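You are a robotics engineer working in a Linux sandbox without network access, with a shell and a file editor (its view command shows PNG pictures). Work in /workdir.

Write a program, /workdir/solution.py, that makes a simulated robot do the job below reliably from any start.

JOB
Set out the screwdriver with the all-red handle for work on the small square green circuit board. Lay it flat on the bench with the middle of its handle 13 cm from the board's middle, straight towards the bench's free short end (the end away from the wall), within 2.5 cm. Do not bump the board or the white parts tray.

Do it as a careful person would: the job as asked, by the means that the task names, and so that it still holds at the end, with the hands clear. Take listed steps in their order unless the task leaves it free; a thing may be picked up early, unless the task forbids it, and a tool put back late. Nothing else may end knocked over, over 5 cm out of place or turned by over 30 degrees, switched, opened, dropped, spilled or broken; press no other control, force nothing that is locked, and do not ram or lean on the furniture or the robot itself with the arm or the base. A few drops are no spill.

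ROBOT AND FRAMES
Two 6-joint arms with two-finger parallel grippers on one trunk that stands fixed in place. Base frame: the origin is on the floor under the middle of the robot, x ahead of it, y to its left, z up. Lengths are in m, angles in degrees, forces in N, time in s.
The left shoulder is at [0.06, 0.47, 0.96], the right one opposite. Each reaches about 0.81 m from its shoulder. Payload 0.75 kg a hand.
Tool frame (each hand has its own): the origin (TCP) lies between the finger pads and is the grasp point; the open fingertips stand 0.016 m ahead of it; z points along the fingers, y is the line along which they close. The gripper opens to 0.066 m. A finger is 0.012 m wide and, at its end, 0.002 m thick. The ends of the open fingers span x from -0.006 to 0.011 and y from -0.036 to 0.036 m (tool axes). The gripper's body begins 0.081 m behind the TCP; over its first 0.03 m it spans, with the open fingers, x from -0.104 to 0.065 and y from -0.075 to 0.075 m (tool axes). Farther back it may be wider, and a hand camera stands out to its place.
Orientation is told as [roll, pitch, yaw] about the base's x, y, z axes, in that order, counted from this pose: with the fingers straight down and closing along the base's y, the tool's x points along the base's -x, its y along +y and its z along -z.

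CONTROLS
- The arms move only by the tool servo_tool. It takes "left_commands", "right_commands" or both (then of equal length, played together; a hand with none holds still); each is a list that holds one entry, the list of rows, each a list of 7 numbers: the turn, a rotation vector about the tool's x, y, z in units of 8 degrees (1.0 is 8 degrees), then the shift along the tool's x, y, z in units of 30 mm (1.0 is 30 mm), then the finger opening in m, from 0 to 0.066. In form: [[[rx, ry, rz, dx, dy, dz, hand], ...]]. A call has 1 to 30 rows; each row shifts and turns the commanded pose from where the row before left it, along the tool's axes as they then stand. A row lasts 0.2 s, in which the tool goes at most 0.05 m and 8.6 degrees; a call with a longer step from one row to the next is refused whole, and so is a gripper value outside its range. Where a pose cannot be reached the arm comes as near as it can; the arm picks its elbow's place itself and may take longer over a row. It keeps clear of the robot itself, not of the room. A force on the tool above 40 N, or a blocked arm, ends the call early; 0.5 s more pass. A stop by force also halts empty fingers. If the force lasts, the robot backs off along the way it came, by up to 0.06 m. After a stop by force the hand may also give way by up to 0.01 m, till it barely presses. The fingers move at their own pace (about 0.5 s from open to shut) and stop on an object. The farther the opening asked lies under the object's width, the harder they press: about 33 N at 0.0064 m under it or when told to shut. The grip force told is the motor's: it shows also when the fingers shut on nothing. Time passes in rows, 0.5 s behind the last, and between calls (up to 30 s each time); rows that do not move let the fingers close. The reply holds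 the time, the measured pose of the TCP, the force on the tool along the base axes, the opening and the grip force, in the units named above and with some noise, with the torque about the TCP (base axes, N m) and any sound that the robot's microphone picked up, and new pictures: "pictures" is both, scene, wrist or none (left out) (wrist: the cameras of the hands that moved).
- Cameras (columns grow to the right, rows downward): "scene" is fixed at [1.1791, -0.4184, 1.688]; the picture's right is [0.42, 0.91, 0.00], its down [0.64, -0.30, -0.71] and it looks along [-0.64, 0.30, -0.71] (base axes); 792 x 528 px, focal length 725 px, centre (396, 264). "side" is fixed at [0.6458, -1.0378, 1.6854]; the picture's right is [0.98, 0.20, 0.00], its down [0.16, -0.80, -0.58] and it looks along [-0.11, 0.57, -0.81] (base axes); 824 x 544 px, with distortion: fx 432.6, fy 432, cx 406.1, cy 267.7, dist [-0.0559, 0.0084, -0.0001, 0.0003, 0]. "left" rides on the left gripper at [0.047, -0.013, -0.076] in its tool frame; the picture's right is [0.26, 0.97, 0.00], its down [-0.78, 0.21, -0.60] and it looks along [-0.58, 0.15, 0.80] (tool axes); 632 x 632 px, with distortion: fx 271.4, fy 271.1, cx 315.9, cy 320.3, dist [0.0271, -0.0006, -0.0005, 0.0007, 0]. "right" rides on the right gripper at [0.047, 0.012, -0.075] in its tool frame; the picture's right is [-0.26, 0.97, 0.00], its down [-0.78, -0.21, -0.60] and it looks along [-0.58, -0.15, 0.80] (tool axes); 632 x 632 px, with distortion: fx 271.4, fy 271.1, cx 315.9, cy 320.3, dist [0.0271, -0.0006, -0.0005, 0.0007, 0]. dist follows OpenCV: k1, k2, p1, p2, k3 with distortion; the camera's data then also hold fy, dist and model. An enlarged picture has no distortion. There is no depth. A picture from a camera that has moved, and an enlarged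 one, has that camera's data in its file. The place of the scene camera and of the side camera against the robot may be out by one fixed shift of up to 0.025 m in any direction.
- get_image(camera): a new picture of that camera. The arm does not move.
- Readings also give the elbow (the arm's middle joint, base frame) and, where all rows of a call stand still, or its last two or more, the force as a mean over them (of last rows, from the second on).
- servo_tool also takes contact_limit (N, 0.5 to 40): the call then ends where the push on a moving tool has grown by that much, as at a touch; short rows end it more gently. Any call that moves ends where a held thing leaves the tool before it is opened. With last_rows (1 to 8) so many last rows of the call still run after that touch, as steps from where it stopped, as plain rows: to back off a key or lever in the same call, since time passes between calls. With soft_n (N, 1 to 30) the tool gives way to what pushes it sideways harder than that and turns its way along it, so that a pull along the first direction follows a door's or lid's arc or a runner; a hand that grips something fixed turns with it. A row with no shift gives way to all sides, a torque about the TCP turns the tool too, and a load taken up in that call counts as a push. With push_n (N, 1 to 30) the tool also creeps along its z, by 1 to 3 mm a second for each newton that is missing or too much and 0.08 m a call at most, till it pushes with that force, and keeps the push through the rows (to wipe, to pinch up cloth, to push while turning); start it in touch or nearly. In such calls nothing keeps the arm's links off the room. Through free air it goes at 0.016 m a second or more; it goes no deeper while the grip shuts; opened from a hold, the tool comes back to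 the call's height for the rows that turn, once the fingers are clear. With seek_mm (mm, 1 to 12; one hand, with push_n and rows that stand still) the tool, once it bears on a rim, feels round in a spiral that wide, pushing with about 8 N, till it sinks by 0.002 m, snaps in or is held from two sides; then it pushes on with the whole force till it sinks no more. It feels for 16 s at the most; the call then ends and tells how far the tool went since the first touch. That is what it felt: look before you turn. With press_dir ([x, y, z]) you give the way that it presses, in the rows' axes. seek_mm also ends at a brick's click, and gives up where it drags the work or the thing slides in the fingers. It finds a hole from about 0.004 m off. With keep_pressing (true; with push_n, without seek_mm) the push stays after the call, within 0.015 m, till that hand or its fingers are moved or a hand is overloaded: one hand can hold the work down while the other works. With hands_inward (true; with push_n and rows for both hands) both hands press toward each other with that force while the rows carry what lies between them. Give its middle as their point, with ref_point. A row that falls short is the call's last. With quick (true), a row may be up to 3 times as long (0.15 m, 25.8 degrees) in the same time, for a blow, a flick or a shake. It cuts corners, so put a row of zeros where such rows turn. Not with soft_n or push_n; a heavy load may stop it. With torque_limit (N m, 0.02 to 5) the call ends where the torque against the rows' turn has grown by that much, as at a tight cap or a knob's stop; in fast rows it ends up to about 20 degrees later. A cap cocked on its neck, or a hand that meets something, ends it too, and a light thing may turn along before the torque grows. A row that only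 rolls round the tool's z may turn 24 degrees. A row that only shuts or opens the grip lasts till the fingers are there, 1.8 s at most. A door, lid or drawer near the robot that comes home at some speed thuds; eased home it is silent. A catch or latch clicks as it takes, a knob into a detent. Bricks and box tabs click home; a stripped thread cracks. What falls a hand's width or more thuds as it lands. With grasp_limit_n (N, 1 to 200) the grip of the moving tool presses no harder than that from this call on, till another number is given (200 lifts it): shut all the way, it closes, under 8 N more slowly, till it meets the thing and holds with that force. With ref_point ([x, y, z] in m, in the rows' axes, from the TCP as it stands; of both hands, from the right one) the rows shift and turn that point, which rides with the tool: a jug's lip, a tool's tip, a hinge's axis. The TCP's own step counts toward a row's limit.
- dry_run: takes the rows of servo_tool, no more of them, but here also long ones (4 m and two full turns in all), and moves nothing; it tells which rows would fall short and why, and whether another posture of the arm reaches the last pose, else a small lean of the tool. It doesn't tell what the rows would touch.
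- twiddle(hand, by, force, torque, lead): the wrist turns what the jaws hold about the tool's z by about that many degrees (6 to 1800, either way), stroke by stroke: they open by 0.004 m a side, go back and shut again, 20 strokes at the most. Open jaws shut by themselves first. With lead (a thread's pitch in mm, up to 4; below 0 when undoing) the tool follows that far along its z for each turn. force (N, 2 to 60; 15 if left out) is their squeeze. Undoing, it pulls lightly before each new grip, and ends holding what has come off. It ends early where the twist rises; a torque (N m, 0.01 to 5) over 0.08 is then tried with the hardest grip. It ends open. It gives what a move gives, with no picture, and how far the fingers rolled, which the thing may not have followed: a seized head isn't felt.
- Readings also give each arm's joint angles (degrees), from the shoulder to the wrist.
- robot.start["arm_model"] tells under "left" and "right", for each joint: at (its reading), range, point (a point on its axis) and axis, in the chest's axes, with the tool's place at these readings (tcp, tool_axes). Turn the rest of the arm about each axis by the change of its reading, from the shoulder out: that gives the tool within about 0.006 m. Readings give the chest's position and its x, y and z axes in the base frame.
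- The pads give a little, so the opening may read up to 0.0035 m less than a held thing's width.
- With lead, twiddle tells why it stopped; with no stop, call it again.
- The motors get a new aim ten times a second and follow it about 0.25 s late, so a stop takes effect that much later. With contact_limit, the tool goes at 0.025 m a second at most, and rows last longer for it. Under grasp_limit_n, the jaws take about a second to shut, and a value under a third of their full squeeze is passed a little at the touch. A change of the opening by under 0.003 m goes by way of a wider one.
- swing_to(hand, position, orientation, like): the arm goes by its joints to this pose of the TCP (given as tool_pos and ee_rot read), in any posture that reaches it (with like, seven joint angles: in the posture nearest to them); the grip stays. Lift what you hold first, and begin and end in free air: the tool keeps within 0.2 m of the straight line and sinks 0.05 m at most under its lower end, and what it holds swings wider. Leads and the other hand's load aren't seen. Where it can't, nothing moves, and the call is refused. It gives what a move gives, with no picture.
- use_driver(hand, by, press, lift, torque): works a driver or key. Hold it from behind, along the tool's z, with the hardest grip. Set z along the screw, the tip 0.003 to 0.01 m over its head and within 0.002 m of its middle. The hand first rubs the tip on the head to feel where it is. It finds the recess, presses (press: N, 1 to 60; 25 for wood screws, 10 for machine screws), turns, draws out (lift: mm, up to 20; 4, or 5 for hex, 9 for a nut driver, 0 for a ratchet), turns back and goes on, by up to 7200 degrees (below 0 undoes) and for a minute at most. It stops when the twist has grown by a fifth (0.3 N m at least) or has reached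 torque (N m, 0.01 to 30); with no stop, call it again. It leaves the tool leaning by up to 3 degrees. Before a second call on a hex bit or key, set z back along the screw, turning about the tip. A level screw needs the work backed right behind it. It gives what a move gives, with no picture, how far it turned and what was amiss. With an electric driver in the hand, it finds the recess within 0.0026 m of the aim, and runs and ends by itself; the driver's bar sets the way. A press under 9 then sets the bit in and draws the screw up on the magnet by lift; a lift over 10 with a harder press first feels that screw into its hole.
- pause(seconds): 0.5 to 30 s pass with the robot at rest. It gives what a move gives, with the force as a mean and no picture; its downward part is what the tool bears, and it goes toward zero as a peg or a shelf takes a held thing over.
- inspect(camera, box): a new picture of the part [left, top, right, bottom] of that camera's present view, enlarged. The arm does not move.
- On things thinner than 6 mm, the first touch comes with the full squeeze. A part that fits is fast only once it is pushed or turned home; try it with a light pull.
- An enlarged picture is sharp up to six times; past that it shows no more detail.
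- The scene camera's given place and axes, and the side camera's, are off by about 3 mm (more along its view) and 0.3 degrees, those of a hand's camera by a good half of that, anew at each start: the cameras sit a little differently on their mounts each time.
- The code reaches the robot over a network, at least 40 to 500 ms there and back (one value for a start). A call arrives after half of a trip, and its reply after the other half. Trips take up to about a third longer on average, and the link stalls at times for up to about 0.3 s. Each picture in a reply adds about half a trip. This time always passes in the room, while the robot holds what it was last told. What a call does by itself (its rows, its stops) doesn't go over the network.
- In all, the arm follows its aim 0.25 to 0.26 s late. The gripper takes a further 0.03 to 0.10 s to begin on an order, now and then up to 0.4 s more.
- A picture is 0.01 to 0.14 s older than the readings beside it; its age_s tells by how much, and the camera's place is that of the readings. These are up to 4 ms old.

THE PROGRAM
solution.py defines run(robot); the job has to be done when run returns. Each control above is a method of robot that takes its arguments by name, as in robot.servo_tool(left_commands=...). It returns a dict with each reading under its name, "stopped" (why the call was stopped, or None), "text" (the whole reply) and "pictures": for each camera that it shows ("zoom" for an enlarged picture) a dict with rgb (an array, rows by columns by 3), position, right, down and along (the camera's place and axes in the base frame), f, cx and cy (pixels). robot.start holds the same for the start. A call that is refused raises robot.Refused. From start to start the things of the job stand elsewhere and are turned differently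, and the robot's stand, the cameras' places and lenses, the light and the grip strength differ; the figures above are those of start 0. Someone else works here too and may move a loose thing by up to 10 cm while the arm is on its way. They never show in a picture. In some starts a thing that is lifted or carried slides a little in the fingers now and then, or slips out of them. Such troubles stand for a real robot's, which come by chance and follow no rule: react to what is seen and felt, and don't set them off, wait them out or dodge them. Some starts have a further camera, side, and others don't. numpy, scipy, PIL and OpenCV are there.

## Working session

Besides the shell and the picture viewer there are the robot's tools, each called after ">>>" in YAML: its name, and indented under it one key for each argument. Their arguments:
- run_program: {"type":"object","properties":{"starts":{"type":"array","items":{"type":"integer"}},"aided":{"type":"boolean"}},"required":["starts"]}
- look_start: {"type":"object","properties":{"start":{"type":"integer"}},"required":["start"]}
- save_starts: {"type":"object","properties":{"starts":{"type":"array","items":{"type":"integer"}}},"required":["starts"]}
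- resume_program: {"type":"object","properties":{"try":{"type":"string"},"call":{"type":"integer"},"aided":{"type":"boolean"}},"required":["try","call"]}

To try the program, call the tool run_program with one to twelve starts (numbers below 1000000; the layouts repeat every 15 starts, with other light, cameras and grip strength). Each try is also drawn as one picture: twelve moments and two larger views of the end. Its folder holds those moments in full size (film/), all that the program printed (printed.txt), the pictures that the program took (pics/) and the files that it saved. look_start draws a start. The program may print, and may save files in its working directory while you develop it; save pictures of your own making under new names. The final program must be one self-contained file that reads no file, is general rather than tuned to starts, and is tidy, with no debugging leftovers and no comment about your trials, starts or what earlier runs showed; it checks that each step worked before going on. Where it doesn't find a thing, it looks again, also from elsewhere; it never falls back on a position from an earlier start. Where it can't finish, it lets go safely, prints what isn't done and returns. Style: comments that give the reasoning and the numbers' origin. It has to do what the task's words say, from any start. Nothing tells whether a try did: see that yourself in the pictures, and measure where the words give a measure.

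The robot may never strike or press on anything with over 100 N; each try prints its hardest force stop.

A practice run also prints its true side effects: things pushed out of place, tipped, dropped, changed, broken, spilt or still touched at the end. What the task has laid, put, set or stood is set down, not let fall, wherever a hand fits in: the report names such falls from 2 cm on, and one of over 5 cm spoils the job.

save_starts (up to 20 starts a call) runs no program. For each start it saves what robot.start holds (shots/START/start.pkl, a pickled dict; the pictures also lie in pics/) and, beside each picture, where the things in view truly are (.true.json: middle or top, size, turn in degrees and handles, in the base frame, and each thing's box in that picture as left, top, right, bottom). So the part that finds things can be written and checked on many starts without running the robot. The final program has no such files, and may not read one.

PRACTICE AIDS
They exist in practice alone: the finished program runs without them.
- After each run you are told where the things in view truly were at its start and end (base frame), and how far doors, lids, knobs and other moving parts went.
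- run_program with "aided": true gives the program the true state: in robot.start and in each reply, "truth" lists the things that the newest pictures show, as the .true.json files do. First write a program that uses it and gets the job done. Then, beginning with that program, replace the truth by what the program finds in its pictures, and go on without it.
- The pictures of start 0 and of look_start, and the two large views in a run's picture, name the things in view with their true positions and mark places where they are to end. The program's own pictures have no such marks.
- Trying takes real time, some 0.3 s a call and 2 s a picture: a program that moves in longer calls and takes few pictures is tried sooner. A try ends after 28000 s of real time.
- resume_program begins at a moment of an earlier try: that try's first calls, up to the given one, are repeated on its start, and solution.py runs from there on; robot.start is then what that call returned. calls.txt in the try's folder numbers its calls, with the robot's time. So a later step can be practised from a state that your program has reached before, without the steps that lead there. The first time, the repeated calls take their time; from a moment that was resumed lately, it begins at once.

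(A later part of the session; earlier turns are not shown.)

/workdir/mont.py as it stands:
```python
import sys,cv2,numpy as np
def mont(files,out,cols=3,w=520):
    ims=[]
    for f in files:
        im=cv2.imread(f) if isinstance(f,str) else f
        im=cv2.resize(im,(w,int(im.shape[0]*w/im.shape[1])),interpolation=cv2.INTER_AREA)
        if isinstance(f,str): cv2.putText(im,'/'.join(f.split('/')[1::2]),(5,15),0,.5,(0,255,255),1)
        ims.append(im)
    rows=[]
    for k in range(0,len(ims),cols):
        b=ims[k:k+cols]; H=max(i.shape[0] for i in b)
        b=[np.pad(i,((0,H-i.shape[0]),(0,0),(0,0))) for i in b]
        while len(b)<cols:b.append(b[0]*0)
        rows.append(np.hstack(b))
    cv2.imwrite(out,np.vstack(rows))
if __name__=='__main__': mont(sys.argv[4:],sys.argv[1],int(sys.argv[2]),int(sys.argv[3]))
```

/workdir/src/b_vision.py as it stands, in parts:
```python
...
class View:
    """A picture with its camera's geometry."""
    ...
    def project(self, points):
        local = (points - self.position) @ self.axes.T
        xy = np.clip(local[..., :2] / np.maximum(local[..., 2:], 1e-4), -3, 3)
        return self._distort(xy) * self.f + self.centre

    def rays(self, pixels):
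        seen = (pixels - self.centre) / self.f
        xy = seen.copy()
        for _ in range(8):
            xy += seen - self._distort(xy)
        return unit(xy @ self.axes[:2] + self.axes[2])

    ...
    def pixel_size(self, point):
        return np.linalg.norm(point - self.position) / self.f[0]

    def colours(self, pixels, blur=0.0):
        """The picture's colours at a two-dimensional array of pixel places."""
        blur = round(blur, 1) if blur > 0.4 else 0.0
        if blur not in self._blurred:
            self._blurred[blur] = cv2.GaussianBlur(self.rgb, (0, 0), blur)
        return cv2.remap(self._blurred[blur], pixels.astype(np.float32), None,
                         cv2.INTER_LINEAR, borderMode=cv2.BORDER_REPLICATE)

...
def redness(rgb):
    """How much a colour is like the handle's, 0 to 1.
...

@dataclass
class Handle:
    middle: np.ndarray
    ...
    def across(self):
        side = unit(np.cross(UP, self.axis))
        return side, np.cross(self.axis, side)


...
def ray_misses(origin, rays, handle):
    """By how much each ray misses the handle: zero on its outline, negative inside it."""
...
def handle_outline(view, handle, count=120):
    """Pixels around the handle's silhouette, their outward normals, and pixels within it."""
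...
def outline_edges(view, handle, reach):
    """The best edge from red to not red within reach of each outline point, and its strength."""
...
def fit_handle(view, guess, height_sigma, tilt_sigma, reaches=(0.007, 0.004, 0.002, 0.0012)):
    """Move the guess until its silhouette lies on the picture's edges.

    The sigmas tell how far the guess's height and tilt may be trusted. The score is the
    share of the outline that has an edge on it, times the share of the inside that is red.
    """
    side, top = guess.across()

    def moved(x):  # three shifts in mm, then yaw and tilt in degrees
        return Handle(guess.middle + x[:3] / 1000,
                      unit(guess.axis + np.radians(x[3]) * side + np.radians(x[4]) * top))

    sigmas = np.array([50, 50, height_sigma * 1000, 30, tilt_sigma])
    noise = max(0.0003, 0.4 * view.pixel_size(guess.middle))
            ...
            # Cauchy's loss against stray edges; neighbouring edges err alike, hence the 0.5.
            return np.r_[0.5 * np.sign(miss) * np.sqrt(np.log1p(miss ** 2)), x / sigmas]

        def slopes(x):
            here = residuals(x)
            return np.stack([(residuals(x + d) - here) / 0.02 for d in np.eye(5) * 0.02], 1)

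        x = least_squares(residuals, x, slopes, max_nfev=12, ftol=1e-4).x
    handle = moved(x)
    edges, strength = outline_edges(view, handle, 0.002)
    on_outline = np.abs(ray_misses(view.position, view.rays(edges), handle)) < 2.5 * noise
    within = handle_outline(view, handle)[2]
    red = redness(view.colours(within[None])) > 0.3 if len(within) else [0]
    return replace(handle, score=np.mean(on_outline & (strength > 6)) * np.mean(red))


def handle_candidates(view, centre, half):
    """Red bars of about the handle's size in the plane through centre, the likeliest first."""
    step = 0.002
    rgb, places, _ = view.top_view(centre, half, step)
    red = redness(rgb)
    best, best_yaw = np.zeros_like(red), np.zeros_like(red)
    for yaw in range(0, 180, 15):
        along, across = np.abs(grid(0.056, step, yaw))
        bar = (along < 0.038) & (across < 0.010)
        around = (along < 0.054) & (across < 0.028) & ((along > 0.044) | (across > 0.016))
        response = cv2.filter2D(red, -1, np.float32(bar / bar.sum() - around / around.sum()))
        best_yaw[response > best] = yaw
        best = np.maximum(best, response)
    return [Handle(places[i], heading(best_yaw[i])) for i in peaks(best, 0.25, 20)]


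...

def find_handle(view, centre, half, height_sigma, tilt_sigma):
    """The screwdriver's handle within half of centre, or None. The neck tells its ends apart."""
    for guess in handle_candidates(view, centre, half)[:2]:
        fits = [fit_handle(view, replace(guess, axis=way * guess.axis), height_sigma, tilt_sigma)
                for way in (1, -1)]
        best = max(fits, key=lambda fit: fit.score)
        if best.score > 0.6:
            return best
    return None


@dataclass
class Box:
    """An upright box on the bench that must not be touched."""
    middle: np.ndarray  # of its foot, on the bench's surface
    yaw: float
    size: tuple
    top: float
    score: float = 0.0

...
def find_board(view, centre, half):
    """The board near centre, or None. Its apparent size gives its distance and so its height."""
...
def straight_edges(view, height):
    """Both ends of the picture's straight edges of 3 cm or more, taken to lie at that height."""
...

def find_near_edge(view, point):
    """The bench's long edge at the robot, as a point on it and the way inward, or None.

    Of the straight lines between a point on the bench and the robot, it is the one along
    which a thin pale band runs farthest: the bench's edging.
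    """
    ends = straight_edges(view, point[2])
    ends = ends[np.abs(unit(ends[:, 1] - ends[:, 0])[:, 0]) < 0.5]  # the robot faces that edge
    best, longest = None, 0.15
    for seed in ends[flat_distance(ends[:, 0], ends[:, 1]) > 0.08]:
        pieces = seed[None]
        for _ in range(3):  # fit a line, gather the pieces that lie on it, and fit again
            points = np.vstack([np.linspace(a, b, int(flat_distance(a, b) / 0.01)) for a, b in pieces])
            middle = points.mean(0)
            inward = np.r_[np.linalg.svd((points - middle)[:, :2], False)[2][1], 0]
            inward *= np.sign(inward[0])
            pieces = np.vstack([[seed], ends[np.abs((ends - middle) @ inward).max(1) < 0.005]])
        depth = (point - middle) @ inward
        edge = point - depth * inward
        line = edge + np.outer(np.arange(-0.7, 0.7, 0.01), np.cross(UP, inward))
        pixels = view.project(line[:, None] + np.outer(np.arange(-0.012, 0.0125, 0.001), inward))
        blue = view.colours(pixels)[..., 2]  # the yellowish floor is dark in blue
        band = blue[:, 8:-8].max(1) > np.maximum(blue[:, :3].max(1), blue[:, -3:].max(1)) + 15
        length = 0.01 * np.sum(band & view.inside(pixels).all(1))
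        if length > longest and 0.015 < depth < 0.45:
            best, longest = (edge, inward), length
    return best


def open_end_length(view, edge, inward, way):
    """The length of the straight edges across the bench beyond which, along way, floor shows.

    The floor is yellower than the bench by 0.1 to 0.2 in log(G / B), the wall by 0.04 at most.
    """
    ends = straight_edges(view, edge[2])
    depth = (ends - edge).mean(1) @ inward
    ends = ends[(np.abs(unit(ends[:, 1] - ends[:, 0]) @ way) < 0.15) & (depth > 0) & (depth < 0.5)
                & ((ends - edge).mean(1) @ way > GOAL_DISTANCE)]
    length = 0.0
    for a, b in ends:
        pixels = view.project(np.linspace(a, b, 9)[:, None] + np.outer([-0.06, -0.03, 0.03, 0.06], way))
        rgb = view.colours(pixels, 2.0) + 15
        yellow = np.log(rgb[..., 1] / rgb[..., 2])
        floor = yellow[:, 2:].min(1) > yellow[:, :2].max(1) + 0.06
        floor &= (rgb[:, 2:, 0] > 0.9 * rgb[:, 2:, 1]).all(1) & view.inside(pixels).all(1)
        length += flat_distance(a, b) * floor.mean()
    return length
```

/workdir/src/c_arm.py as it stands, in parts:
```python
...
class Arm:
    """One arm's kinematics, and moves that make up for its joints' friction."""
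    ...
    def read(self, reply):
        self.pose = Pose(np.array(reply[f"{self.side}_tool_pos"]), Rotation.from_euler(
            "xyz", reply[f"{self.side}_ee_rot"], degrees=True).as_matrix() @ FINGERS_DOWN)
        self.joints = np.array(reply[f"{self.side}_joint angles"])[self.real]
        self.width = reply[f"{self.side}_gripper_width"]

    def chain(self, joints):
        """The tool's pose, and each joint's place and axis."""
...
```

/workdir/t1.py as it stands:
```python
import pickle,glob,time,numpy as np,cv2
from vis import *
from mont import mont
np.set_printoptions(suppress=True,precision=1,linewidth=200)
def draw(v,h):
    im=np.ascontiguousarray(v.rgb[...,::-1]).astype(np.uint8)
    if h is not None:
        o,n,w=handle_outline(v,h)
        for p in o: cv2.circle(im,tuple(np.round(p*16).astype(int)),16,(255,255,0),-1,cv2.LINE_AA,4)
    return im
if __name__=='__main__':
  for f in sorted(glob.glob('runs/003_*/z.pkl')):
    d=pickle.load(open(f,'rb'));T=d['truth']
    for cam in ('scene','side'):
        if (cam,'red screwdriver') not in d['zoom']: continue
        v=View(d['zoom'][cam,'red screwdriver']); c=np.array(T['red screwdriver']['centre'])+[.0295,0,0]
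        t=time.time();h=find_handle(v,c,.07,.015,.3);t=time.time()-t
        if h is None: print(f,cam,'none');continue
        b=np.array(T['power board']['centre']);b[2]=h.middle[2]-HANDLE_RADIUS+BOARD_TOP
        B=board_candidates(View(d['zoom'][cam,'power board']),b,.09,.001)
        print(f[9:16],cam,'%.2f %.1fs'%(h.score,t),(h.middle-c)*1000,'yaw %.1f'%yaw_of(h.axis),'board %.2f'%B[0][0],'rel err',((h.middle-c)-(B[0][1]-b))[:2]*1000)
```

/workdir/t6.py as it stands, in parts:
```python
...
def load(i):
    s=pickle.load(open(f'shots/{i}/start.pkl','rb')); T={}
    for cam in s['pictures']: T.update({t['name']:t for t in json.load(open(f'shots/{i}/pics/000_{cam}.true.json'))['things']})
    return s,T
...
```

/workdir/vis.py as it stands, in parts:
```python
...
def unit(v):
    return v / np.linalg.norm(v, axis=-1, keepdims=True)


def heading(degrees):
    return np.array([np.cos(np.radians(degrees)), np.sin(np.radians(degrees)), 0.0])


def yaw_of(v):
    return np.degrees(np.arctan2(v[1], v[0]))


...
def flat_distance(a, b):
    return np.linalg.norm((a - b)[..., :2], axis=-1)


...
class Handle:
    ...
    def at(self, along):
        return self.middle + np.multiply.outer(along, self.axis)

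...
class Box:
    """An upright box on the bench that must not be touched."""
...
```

```bash
cd /workdir && cat > t7.py <<'EOF'
from t6 import *
def lines(view,point):
    ends = straight_edges(view, point[2])
    ends = ends[np.abs(unit(ends[:, 1] - ends[:, 0])[:, 0]) < 0.5]
    out=[]
    for seed in ends[flat_distance(ends[:, 0], ends[:, 1]) > 0.08]:
        pieces = seed[None]
        for _ in range(3):
            points = np.vstack([np.linspace(a, b, int(flat_distance(a, b) / 0.01)) for a, b in pieces])
            middle = points.mean(0)
            inward = np.r_[np.linalg.svd((points - middle)[:, :2], False)[2][1], 0]
            inward *= np.sign(inward[0])
            pieces = np.vstack([[seed], ends[np.abs((ends - middle) @ inward).max(1) < 0.005]])
        depth = (point - middle) @ inward
        edge = point - depth * inward
        covered = len(np.unique(np.round(points[:, 1] / 0.02))) * 0.02
        if covered<.2 or not .015<depth<.45: continue
        # colour just inside
        px=view.project(points[:,None]+np.outer([-.02,.02],inward)); c=view.colours(px,1.)
        red=np.median(np.log((c[...,0]+15)/(c[...,1]+15)),0)
        out.append((yaw_of(inward),edge[0],covered,red[0],red[1]))
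    return out
def one(i):
    s,T=load(i); b=np.array(T['power board']['centre']);b[2]=.78
    cx=T['bare bench edge']['top'][0]-.125; o=[]
    for cam in('scene','side'):
        L=np.array(lines(View(s['pictures'][cam]),b)); L[:,1]-=cx
        ok=(np.abs(L[:,0])<1)&(np.abs(L[:,1])<.04)
        best=L[ok][L[ok,2].argmax()]
        near=L[~ok&(L[:,1]>best[1]-.02)]
        o.append((i,cam,best,near,L[~ok&(L[:,1]<=best[1]-.02)]))
    return o
A=[x for o in Pool(2).map(one,range(60)) for x in o]
np.set_printoptions(precision=2)
print(np.percentile([x[2] for x in A],[0,5,50,95,100],axis=0).T)
for x in A:
    if len(x[3]): print(x[0],x[1],x[2],x[3][x[3][:,2].argmax()])
F=np.vstack([x[4] for x in A]); print(np.percentile(F,[0,5,50,95,100],axis=0).T)
EOF
python3 t7.py
```

```text
[[-0.42 -0.29  0.03  0.41  0.94]
 [-0.04 -0.03 -0.01  0.01  0.02]
 [ 0.62  0.76  1.06  1.5   1.68]
 [-0.1   0.02  0.09  0.14  0.23]
 [-0.01  0.02  0.13  0.2   0.25]]
1 side [ 0.26 -0.03  0.94  0.11  0.08] [16.05 -0.02  0.4   0.05  0.09]
2 scene [ 0.18 -0.02  1.14  0.06  0.02] [15.16  0.    0.2   0.02  0.04]
5 side [-0.   -0.02  1.68  0.02  0.16] [-15.18  -0.04   0.4    0.03   0.02]
6 side [-0.18  0.01  1.14  0.14  0.1 ] [19.25  0.01  0.32  0.07  0.07]
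9 scene [-0.31 -0.01  1.3   0.06  0.07] [-7.74 -0.01  0.24  0.05  0.04]
11 side [-0.04 -0.01  1.64  0.09  0.09] [ 1.   -0.01  0.58  0.05  0.02]
14 scene [ 0.26 -0.02  1.28  0.12  0.05] [16.84  0.06  0.28  0.04  0.05]
17 scene [-0.06 -0.02  0.84  0.06  0.08] [11.77  0.05  0.28  0.03  0.04]
17 side [ 0.17 -0.    1.54  0.06  0.15] [20.1  -0.02  0.2   0.02  0.  ]
23 scene [0.23 0.02 1.3  0.08 0.1 ] [12.07  0.09  0.2   0.01  0.03]
27 scene [ 0.51 -0.02  0.92  0.09  0.1 ] [21.69 -0.02  0.26  0.02  0.03]
28 scene [ 0.31 -0.01  1.3   0.04  0.05] [ 6.71 -0.03  0.28 -0.02  0.01]
29 scene [ 0.29 -0.03  1.24  0.06  0.03] [10.68  0.07  0.2   0.05  0.02]
30 side [ 0.24 -0.02  1.06  0.09  0.07] [15.03 -0.03  0.28  0.03  0.07]
33 scene [ 0.26 -0.01  0.92  0.04  0.06] [18.39  0.05  0.36 -0.02  0.03]
34 side [-0.2  -0.01  1.06  0.05  0.02] [19.38  0.08  0.4  -0.01  0.01]
36 side [0.21 0.   1.1  0.02 0.05] [22.47  0.05  0.3  -0.04 -0.02]
38 scene [-0.35 -0.    0.82  0.14  0.15] [-10.63   0.01   0.28   0.11   0.05]
39 side [ 0.01 -0.02  1.24  0.12  0.12] [ 1.   -0.02  0.48  0.1   0.06]
40 side [-0.03 -0.02  1.64  0.05  0.14] [-12.51  -0.03   0.36   0.02   0.04]
43 side [ 0.17 -0.    1.34  0.12  0.09] [6.11 0.12 0.38 0.06 0.02]
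44 side [0.07 0.   0.98 0.08 0.02] [24.75  0.05  0.24 -0.01  0.02]
45 scene [ 0.27 -0.    1.24  0.05  0.04] [5.38 0.05 0.42 0.02 0.04]
53 side [0.05 0.01 1.6  0.08 0.11] [-2.53  0.03  0.3   0.01  0.08]
55 side [ 0.29 -0.01  1.3   0.07  0.06] [ 3.41  0.02  0.2  -0.    0.07]
58 side [ 0.23 -0.01  1.2   0.08  0.02] [4.55 0.   0.3  0.06 0.01]
[[-27.43  -1.1    0.04  14.46  28.87]
 [ -0.36  -0.29  -0.18  -0.09  -0.02]
 [  0.2    0.2    0.88   1.2    1.54]
 [ -0.16  -0.04   0.01   0.07   0.13]
 [ -0.15  -0.03   0.04   0.13   0.2 ]]
```

```bash
cd /workdir && python3 - <<'EOF'
s=open('src/b_vision.py').read()
old=s[s.index("def find_near_edge"):s.index("def open_end_length")]
new='''def find_near_edge(view, point):
    """The bench's long edge at the robot, as a point on it and the way inward, or None.

    It is the first long straight line on the way from a point on the bench to the robot:
    0.6 m or more of it show, while the arms' outlines run straight for 0.4 m at most.
    """
    ends = straight_edges(view, point[2])
    ends = ends[np.abs(unit(ends[:, 1] - ends[:, 0])[:, 0]) < 0.5]  # the robot faces that edge
    lines = []
    for seed in ends[flat_distance(ends[:, 0], ends[:, 1]) > 0.08]:
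        pieces = seed[None]
        for _ in range(3):  # fit a line, gather the pieces that lie on it, and fit again
            points = np.vstack([np.linspace(a, b, int(flat_distance(a, b) / 0.01)) for a, b in pieces])
            middle = points.mean(0)
            inward = np.r_[np.linalg.svd((points - middle)[:, :2], False)[2][1], 0]
            inward *= np.sign(inward[0])
            pieces = np.vstack([[seed], ends[np.abs((ends - middle) @ inward).max(1) < 0.005]])
        length = len(np.unique(np.round(points[:, 1] / 0.02))) * 0.02
        depth = (point - middle) @ inward
        if length > 0.5 and 0.015 < depth < 0.45:
            lines.append((depth, length, point - depth * inward, inward))
    nearest = [line for line in lines if line[0] < min(line[0] for line in lines) + 0.02]
    return max(nearest, key=lambda line: line[1])[2:] if nearest else None


'''
s=s.replace(old,new)
open('src/b_vision.py','w').write(s)
EOF
cat src/a_head.py src/b_vision.py > vis.py && python3 t6.py | head -8
```

```text
scene 0 [[-0.42, -0.262, 0.09, 0.31400000000000006, 0.94], [-35.0, -25.0, -8.0, 6.100000000000001, 16.0]] 0.21800851027170817
[[  0.    1.1   5.9  39.   60.6  98.2 116.5]
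 [  0.    0.    0.    0.    0.    3.9  10.5]]
side 0 [[-0.35, -0.202, -0.005, 0.24200000000000002, 0.53], [-35.0, -20.2, -7.0, 7.0, 11.0]] 0.21910143693288167
[[  0.    1.5   6.   35.   55.2 102.  134.2]
 [  0.    0.    0.    0.    0.    9.9  23.1]]
left 49 [[-13.88, -12.95, -4.29, 2.99, 3.24], [-65.0, -31.0, -3.0, 14.0, 14.0]] 0.14642406702041627
[[  0.8   5.2  20.5  32.   83.6 132.4 148.8]
```

```bash
cd /workdir && cat src/a_head.py src/b_vision.py src/c_arm.py > lib.py && cat > t7.py <<'EOF'
from t6 import load
from lib import *
np.set_printoptions(suppress=True,precision=3,linewidth=200)
class R: pass
P=[];E=[]
for i in range(60):
    s,T=load(i); P+= [s['pictures'][c]['position'] for c in('scene','side')]; E.append(T['bare bench edge']['top'][1]+.62)
P=np.array(P); print(np.percentile(P[0::2],[0,10,50,90,100],axis=0).T); print(np.percentile(P[1::2],[0,10,50,90,100],axis=0).T); print(min(E),max(E))
print(P[P[:,0]<.55])
r=R(); r.start=s
for side in('left','right'):
    a=Arm(r,side); print(a.limits)
    for q in([-20,0,75,0,105,0],[0,-20,90,0,110,0],[0,-30,100,0,110,0],[0,-40,110,0,110,0],[-20,-30,110,0,100,0]):
        t,p,_=a.chain(np.array(q,float)); print(q,t.position,t.axes[:,2],'elbow',p[2],'wrist',p[4])
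print([ (load(i)[0]['left_joint angles'],load(i)[0]['right_joint angles']) for i in (1,22,48)])
print(np.percentile([load(i)[0][k+'_tool_pos'] for i in range(60) for k in('left','right')],[0,50,100],axis=0).T)
print(T.keys())
EOF
python3 t7.py
```

```text
[[-0.009  0.41   1.109  1.355  1.573]
 [-1.206 -1.017 -0.138  0.367  0.525]
 [ 1.43   1.479  1.624  1.761  1.853]]
[[ 0.006  0.396  1.032  1.352  1.555]
 [-1.268 -1.081 -0.311  0.502  1.003]
 [ 1.428  1.469  1.62   1.79   2.22 ]]
0.19 0.49
[[ 0.304 -1.11   1.593]
 [ 0.391 -1.079  1.615]
 [ 0.154 -1.042  1.692]
 [ 0.397 -1.206  1.506]
 [ 0.006  0.776  1.694]
 [ 0.319 -1.06   1.626]
 [ 0.473 -1.014  1.737]
 [ 0.433 -1.232  2.002]
 [ 0.411 -1.11   1.686]
 [ 0.313 -1.125  1.604]
 [ 0.266 -1.115  1.659]
 [-0.009 -0.758  1.737]
 [ 0.306 -0.969  1.791]
 [ 0.52   1.003  1.574]
 [ 0.414 -1.1    1.696]
 [ 0.393 -1.129  1.611]
 [ 0.479  0.411  1.721]
 [ 0.46   0.406  1.629]
 [ 0.444  0.435  1.657]
 [ 0.35  -0.889  1.752]
 [ 0.397 -1.268  1.487]]
[[-175. -104.    2. -175. -105. -175.]
 [ 175.   70.  178.  175.  126.  175.]]
[-20, 0, 75, 0, 105, 0] [0.388 0.589 1.138] [ 0.001  0.    -1.   ] elbow [0.116 0.49  1.26 ] wrist [0.388 0.589 1.337]
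[0, -20, 90, 0, 110, 0] [0.295 0.47  1.165] [ 0.001 -0.    -1.   ] elbow [0.013 0.47  1.262] wrist [0.295 0.47  1.365]
[0, -30, 100, 0, 110, 0] [0.244 0.47  1.152] [ 0.001 -0.    -1.   ] elbow [-0.038  0.47   1.249] wrist [0.243 0.47  1.352]
[0, -40, 110, 0, 110, 0] [0.195 0.47  1.131] [ 0.001 -0.    -1.   ] elbow [-0.087  0.47   1.228] wrist [0.195 0.47  1.33 ]
[-20, -30, 110, 0, 100, 0] [0.245 0.537 1.102] [ 0.001  0.    -1.   ] elbow [-0.033  0.436  1.249] wrist [0.245 0.537 1.301]
[[-175. -104.    2. -175. -105. -175.]
 [ 175.   70.  178.  175.  126.  175.]]
[-20, 0, 75, 0, 105, 0] [ 0.388 -0.589  1.138] [ 0.001 -0.    -1.   ] elbow [ 0.116 -0.49   1.26 ] wrist [ 0.388 -0.589  1.337]
[0, -20, 90, 0, 110, 0] [ 0.295 -0.47   1.165] [ 0.001  0.    -1.   ] elbow [ 0.013 -0.47   1.262] wrist [ 0.295 -0.47   1.365]
[0, -30, 100, 0, 110, 0] [ 0.244 -0.47   1.152] [ 0.001  0.    -1.   ] elbow [-0.038 -0.47   1.249] wrist [ 0.243 -0.47   1.352]
[0, -40, 110, 0, 110, 0] [ 0.195 -0.47   1.131] [ 0.001  0.    -1.   ] elbow [-0.087 -0.47   1.228] wrist [ 0.195 -0.47   1.33 ]
[-20, -30, 110, 0, 100, 0] [ 0.245 -0.537  1.102] [ 0.001 -0.    -1.   ] elbow [-0.032 -0.436  1.249] wrist [ 0.245 -0.537  1.301]
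[([53.9, 27.1, 0.0, 56.8, 0.0, 97.0, 53.9], [31.8, 1.9, 0.0, 94.6, -0.1, 84.2, 31.7]), ([-41.7, 2.9, 0.0, 97.2, -0.2, 82.0, -41.6], [60.2, 14.9, 0.0, 66.9, 0.0, 98.9, 60.1]), ([26.0, 18.2, 0.0, 80.1, 0.1, 82.4, 25.9], [61.2, 23.2, 0.0, 54.5, 0.1, 103.1, 61.1])]
[[ 0.262  0.333  0.462]
 [-0.316  0.004  0.733]
 [ 0.953  1.03   1.084]]
dict_keys(['red screwdriver', 'bare bench edge', 'power board', 'white parts tray', 'orange right-turning propeller', 'orange left-turning propeller', 'capacitor', 'green left-turning propeller', 'spare battery connector', 'purple battery plug'])
```

```bash
cd /workdir && cat > t8.py <<'EOF'
from t1 import *
from multiprocessing import Pool
cv2.setNumThreads(1)
def one(f):
    d=pickle.load(open(f,'rb'));T=d['truth']; out=[]
    for cam in ('scene','side'):
        if (cam,'red screwdriver') not in d['zoom']: continue
        b=np.array(T['power board']['centre']);b[2]=.78
        t=time.time();B=find_board(View(d['zoom'][cam,'power board']),b,.08);t=time.time()-t
        if B is None: out.append((f'{f[9:16]} {cam} no board',None)); B=Box(b,0,(1,1),0)
        v=View(d['zoom'][cam,'red screwdriver']); c=np.array(T['red screwdriver']['centre'])+[.0295,0,-.0003]
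        c2=c+B.middle-b
        G=handle_candidates(v,c2,.07)
        F=[fit_handle(v,replace(G[0],axis=w*G[0].axis),.004,.3) for w in(1,-1)] if G else [Handle(c,heading(0))]*2
        h=max(F,key=lambda f:f.score)
        im=draw(v,h); p=v.project(h.middle).astype(int); r=int(.06/v.pixel_size(c)); im=cv2.getRectSubPix(im,(2*r,2*r),(float(p[0]),float(p[1]))); im=cv2.resize(im,(280,280),interpolation=cv2.INTER_AREA); cv2.putText(im,f'{f[14:16]} {cam} {h.score:.2f}',(5,15),0,.5,(0,255,255),1)
        out.append((f'{f[9:16]} {cam} board {B.score:.2f} {t:.1f}s {(B.middle-b)*1000} handle {h.score:.2f}/{min(x.score for x in F):.2f} rel {(h.middle-c2)*1000} yaw {yaw_of(h.axis):.1f}',im))
    return out
A=[x for o in Pool(2).map(one,sorted(glob.glob('runs/003_*/z.pkl'))) for x in o]
for x in A: print(x[0])
mont([x[1] for x in A if x[1] is not None],'pics/m1.png',6,280)
EOF
python3 t8.py
```

```text
start1/ scene board 0.92 0.2s [-15.9   4.6  -0.5] handle 0.88/0.54 rel [ 9.6 -1.7  6.5] yaw 0.7
start1/ side board 0.89 0.1s [-17.5  14.    6.4] handle 0.39/0.34 rel [ 5.6 -7.   0.6] yaw 6.6
start10 scene board 0.93 0.2s [-8.4  7.3 13.2] handle 0.90/0.45 rel [8.2 1.3 5.2] yaw 0.4
start10 side board 0.94 0.1s [-0.9  7.7 -2.2] handle 0.97/0.48 rel [3.9 9.2 9.4] yaw -0.2
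start13 scene board 0.90 0.2s [-16.3  -4.1   7.6] handle 0.70/0.34 rel [1.9 0.3 1.6] yaw 0.0
start13 side board 0.86 0.1s [-8.5 -5.1 15.6] handle 0.99/0.44 rel [ 3.8 -2.3  3.1] yaw -0.1
start14 scene board 0.88 0.1s [-16.7   8.6  15.4] handle 0.70/0.45 rel [ 1.1 -2.   1.6] yaw -0.0
start14 side board 0.90 0.2s [-14.7   1.    4.9] handle 1.00/0.47 rel [6.3 2.9 6.8] yaw 0.1
start16 scene board 0.95 0.1s [ 6.8 18.9  0.6] handle 0.99/0.44 rel [ 9.4 -3.   6.9] yaw -0.4
start16 side board 0.95 0.2s [ 3.8 20.1 -3.9] handle 0.87/0.41 rel [ 5.9 -3.1  5.3] yaw -0.3
start17 scene board 0.94 0.2s [-14.   15.6   0.1] handle 0.36/0.35 rel [ 5.5 -3.2 -0. ] yaw -169.8
start17 side board 0.96 0.2s [-6.7  0.9  6.9] handle 0.97/0.46 rel [-3.9  8.3  7.4] yaw 0.0
start2/ scene board 0.95 0.1s [-13.   -5.6  11.4] handle 0.60/0.43 rel [1.2 1.7 0.1] yaw -0.4
start2/ side board 0.96 0.2s [-15.3 -17.5   1.3] handle 1.00/0.49 rel [9.7 3.2 5.7] yaw 0.1
start3/ scene board 0.92 0.2s [10.1  2.8  9. ] handle 0.62/0.28 rel [1.9 1.7 2.1] yaw 0.4
start3/ side board 0.91 0.1s [15.  -0.8  6.5] handle 0.99/0.48 rel [6.7 1.2 4.9] yaw 0.1
start5/ scene board 0.93 0.1s [-14.7   6.7  13.1] handle 0.72/0.36 rel [10.5  3.1  5.9] yaw 0.2
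start5/ side board 0.93 0.1s [-11.5   6.3  14.3] handle 0.23/0.16 rel [ 3.8 18.6  1.6] yaw 179.6
start7/ scene board 0.91 0.1s [ 6.3  1.3 15.8] handle 0.73/0.31 rel [ 1.5  1.  -0.1] yaw -0.0
start7/ side board 0.89 0.1s [ 8.6  3.2 12. ] handle 0.91/0.47 rel [5.1 1.  3.8] yaw 0.1
start8/ scene board 0.96 0.1s [-9.2 11.8  2.9] handle 0.99/0.40 rel [2.6 2.4 5.8] yaw -0.0
start8/ side board 0.95 0.1s [-12.9  17.2   1.5] handle 0.93/0.49 rel [ 6.9 -4.4  6.8] yaw -0.1
start9/ scene board 0.95 0.2s [-8.2 16.3  0.1] handle 0.74/0.40 rel [ 4.   2.5 -1.3] yaw 0.1
start9/ side board 0.82 0.1s [-11.9   8.6   1.9] handle 0.77/0.41 rel [ 2.7 -0.7  1.1] yaw 0.0
```

View /workdir/pics/m1.png

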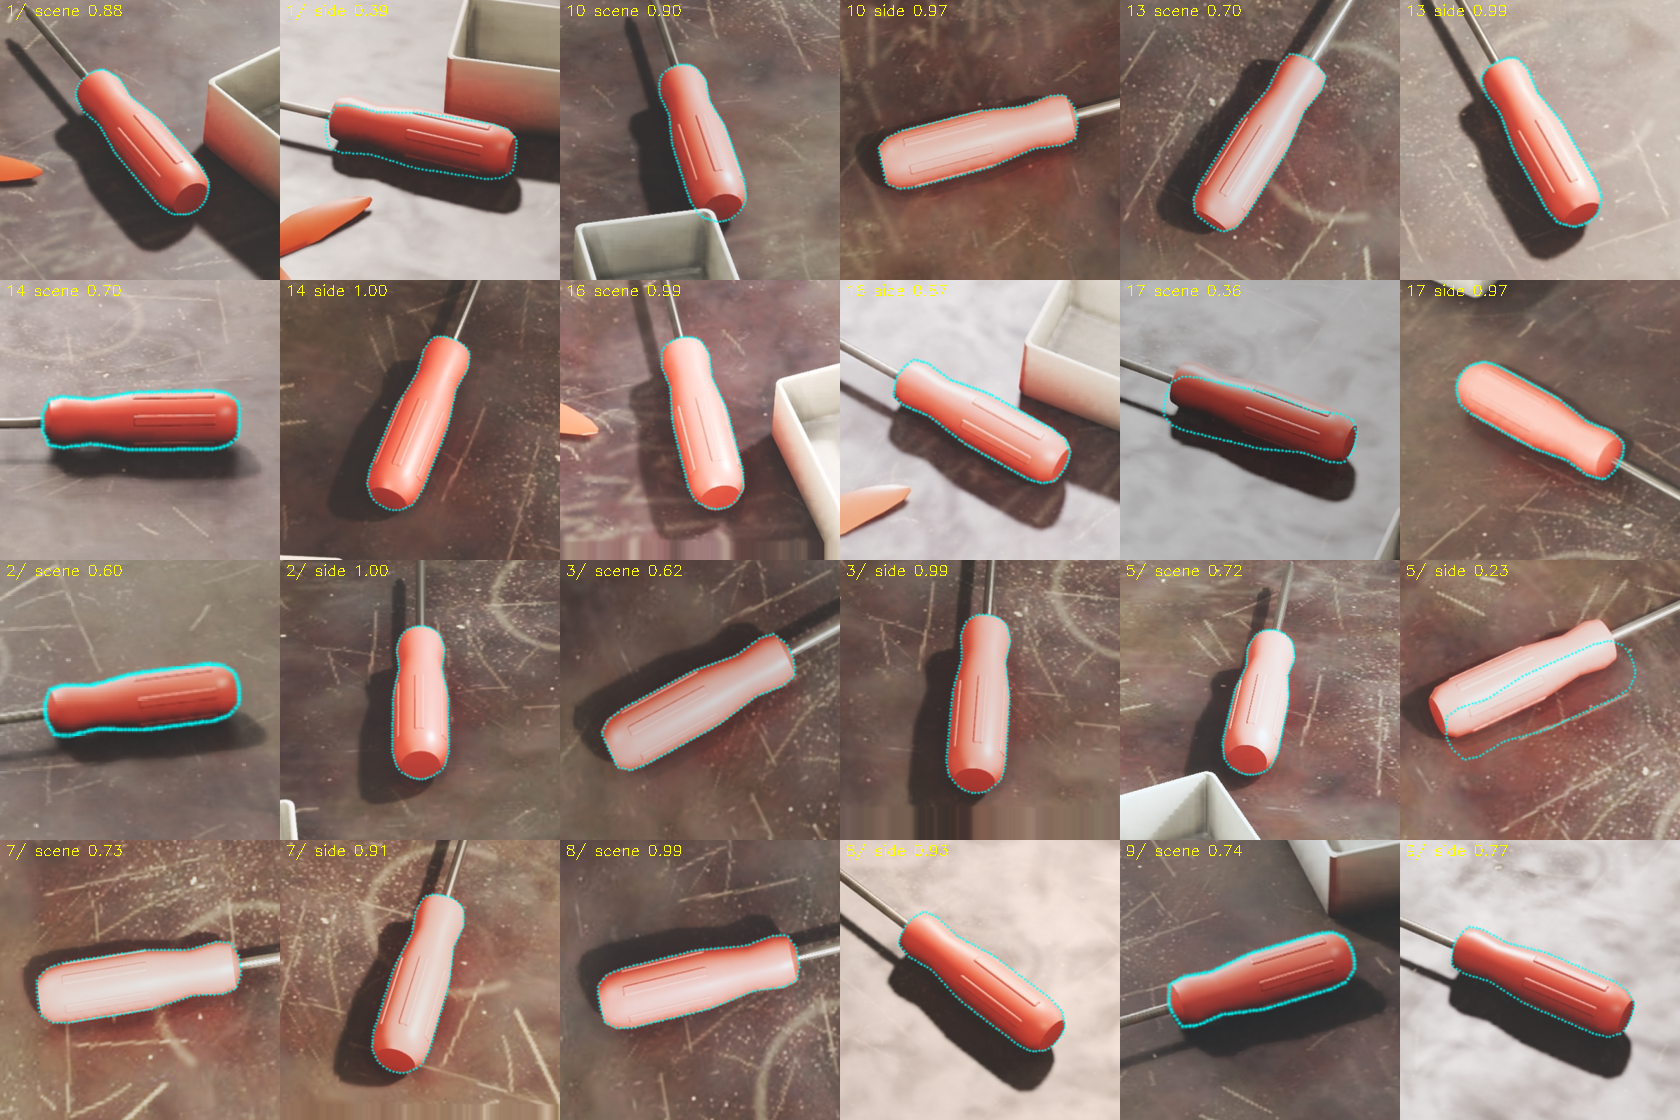

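```bash
cd /workdir && python3 - <<'EOF'
s=open('src/b_vision.py').read()
old=s[s.index("    handle = moved(x)\n    edges, strength = outline_edges(view, handle, 0.002)"):s.index("def handle_candidates")]
new='''    return scored(view, moved(x), 2.5 * noise)


def scored(view, handle, tolerance):
    """The handle with its score: the share of its outline with an edge on it, times the
    share of its inside that is red or pink.

    Against the light, the near side is as dark as the shadow beside it; no edge is asked there.
    """
    points, normals, within = handle_outline(view, handle)
    edges, strength = outline_edges(view, handle, 0.002)
    hit = (np.abs(ray_misses(view.position, view.rays(edges), handle)) < tolerance) & (strength > 5)
    if len(within) == 0:
        return replace(handle, score=0.0)
    r, g, b = view.colours(within[None])[0].T
    red = (r - g > np.interp(r, (60, 130, 200, 230), (8, 35, 25, 8))) & (g - b < 0.3 * (r - g) + 10)
    beside = np.array([-1, 1]) * 0.0015 / view.pixel_size(handle.middle)
    dark = view.colours(points[:, None] + normals[:, None] * beside[:, None]).max((1, 2)) < 0.7 * np.median(r)
    return replace(handle, score=red.mean() * hit.sum() / max((hit | ~dark).sum(), 0.7 * len(hit)))


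'''
s=s.replace(old,new)
s=s.replace('''    The sigmas tell how far the guess's height and tilt may be trusted. The score is the
    share of the outline that has an edge on it, times the share of the inside that is red.
    """''','''    The sigmas tell how far the guess's height and tilt may be trusted.
    """''')
old=s[s.index("def find_handle"):s.index("@dataclass\nclass Box")]
new='''def find_handle(view, centre, half, height_sigma, tilt_sigma):
    """The screwdriver's handle within half of centre, or None.

    Its neck tells the ends apart. Sheen on one side, or its red glow on the bench, can put
    the red bar half a width off, so the fit is also started to either side of it.
    """
    for bar in handle_candidates(view, centre, half)[:2]:
        best = bar
        for aside, way in product((0, 0.008, -0.008), (1, -1)):
            guess = Handle(bar.middle + aside * bar.across()[0], way * bar.axis)
            best = max(best, fit_handle(view, guess, height_sigma, tilt_sigma), key=lambda h: h.score)
            if best.score > 0.85:
                break
        if best.score > 0.62:
            return best
    return None


'''
s=s.replace(old,new)
open('src/b_vision.py','w').write(s)
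t=open('t8.py').read()
t=t.replace("F=[fit_handle(v,replace(G[0],axis=w*G[0].axis),.004,.3) for w in(1,-1)] if G else [Handle(c,heading(0))]*2","t=time.time();F=[fit_handle(v,Handle(G[0].middle+a*G[0].across()[0],w*G[0].axis),.001,.3) for w in(1,-1) for a in (0,.008,-.008)];t=time.time()-t")
t=t.replace("{h.score:.2f}/{min(x.score for x in F):.2f}","{np.array([x.score*100 for x in F]).astype(int)}")
open('t8.py','w').write(t)
EOF
cat src/a_head.py src/b_vision.py > vis.py; python3 t8.py
```

```text
start1/ scene board 0.92 1.8s [-15.9   4.6  -0.5] handle [99 99 37 67 65 65] rel [3.9 2.2 0.7] yaw 1.1
start1/ side board 0.89 1.9s [-17.5  14.    6.4] handle [54 54 55 50 47 49] rel [ 5.3 -6.2  0.1] yaw 6.6
start10 scene board 0.93 2.0s [-8.4  7.3 13.2] handle [94 94 20 59 58 29] rel [3.  2.8 0.4] yaw 0.4
start10 side board 0.94 2.4s [-0.9  7.7 -2.2] handle [97 97 96 57 57 51] rel [3.5 3.2 1.3] yaw -0.1
start13 scene board 0.90 2.4s [-16.3  -4.1   7.6] handle [80 80 13 48 46 12] rel [1.6 0.1 0.2] yaw 0.1
start13 side board 0.86 1.9s [-8.5 -5.1 15.6] handle [99 99 29 52 52 21] rel [ 2.2 -1.2  0.3] yaw -0.0
start14 scene board 0.88 1.7s [-16.7   8.6  15.4] handle [100 100 100  65  65  64] rel [1.3 0.3 0.3] yaw 0.1
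start14 side board 0.90 1.8s [-14.7   1.    4.9] handle [100 100   0  62  57  60] rel [3.  1.7 1. ] yaw 0.1
start16 scene board 0.95 2.1s [ 6.8 18.9  0.6] handle [87 87 18 52 50 49] rel [ 4.  -1.7  0.4] yaw -0.4
start16 side board 0.95 2.6s [ 3.8 20.1 -3.9] handle [85 85 65 53 52 55] rel [4.  0.3 0.3] yaw -0.3
start17 scene board 0.94 2.0s [-14.   15.6   0.1] handle [48 49 51 51 45 46] rel [ 4.6 -4.1  0.1] yaw 2.7
start17 side board 0.96 2.5s [-6.7  0.9  6.9] handle [98 98 98 55 56 49] rel [0.8 3.7 1. ] yaw 0.3
start2/ scene board 0.95 2.3s [-13.   -5.6  11.4] handle [85 85 85 62 59 58] rel [ 1.3  2.  -0.1] yaw -0.3
start2/ side board 0.96 2.4s [-15.3 -17.5   1.3] handle [99 99 21 51 50 50] rel [4.  2.9 0.7] yaw 0.1
start3/ scene board 0.92 1.9s [10.1  2.8  9. ] handle [84 84 15 43 36 19] rel [1.9 1.3 0.4] yaw 0.4
start3/ side board 0.91 2.2s [15.  -0.8  6.5] handle [99 99 23 54 54 35] rel [3.4 1.2 0.7] yaw 0.1
start5/ scene board 0.93 2.3s [-14.7   6.7  13.1] handle [92 92 18 48 49 16] rel [4.  2.3 0.7] yaw 0.1
start5/ side board 0.93 2.8s [-11.5   6.3  14.3] handle [20 23 80 29 24 48] rel [3.  3.6 0.6] yaw -0.0
start7/ scene board 0.91 2.5s [ 6.3  1.3 15.8] handle [44 48 20 89 89 40] rel [1.5 1.1 0.1] yaw -0.0
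start7/ side board 0.89 2.4s [ 8.6  3.2 12. ] handle [98 98 42 58 58 23] rel [3.  0.7 0.6] yaw 0.0
start8/ scene board 0.96 2.0s [-9.2 11.8  2.9] handle [98 98  0 46 45 30] rel [2.8 1.1 0.8] yaw -0.0
start8/ side board 0.95 2.2s [-12.9  17.2   1.5] handle [93 93 91 61 61 61] rel [3.5 0.4 0.5] yaw -0.2
start9/ scene board 0.95 2.0s [-8.2 16.3  0.1] handle [97 97 97 58 58 58] rel [ 3.3  1.1 -0.1] yaw 0.1
start9/ side board 0.82 2.1s [-11.9   8.6   1.9] handle [95 95 95 57 67 59] rel [2.3 0.2 0.1] yaw 0.0
```

```bash
cd /workdir && cat > t7.py <<'EOF'
from t1 import *
for st,cam,mid in ((1,'side',[2.5,1,0]),(17,'scene',[2.5,1,0]),(5,'side',[3,3.6,0])):
    d=pickle.load(open(f'runs/003_start{st}/z.pkl','rb'));T=d['truth']
    b=np.array(T['power board']['centre']);b[2]=.78
    B=find_board(View(d['zoom'][cam,'power board']),b,.08)
    v=View(d['zoom'][cam,'red screwdriver']); c=np.array(T['red screwdriver']['centre'])+[.0295,0,-.0003]+B.middle-b+np.array(mid)/1000
    h=Handle(c,heading(0)); f=fit_handle(v,h,.001,.3,(.002,.0012)); print(st,cam,f.score,(f.middle-c)*1000)
    side=unit(np.cross(h.axis,c-v.position))
    for al in(-.012,):
        px=v.project(f.at(al)+np.outer(np.arange(-.022,.0221,.002),side)); C=v.colours(px[None])[0]
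        print(C.T.astype(int)); print((redness(C)*100).astype(int))
EOF
python3 t7.py
```

```text
1 side 0.4959388437649307 [ 1.6 -1.4 -0. ]
[[ 57  54  52  50  50  48  59  93 126 154 170 182 201 219 233 239 219 216 214 212 207 212 213]
 [ 47  45  44  43  44  43  45  46  49  53  59  63  77 114 198 233 203 210 208 204 200 207 206]
 [ 45  44  43  42  42  42  43  44  44  48  50  53  62  93 190 230 198 207 205 200 196 203 203]]
[ 24  25  25  27  25  20  35  86 100 100 100 100 100 100 100   5  12   0   0   0   0   0   0]
17 scene 0.4129256965944273 [0.9 1.9 0.1]
[[ 44  46  46  42  46  41  46  80 106 125 136 153 177 186 192 196 179 171 174 175 173 169 168]
 [ 37  38  36  34  35  33  34  39  40  45  48  56  80 121 179 189 163 168 173 174 171 168 166]
 [ 36  37  35  35  35  33  34  37  37  40  42  47  66 106 177 189 162 169 172 174 172 168 167]]
[ 32  34  45  33  44  32  51  97 100 100 100 100 100 100   0   0   0   0   0   0   0   0   0]
5 side 0.8071923743500867 [0.  0.2 0.8]
[[136 137 136 133 130 117 228 232 233 234 233 234 233 232 234 232 220 118 126 142 141 138 124]
 [102 103 101  96  92  77 158 200 208 213 220 232 226 215 206 191 127  60  66  73  75  73  66]
 [ 95  96  92  89  86  71 143 191 202 208 217 231 224 209 199 183 109  56  61  68  70  70  62]]
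[  0   0   0   0   0   2 100  99  72  57  22   0   0  36  84 100 100  73  63  88  81  78  58]
```

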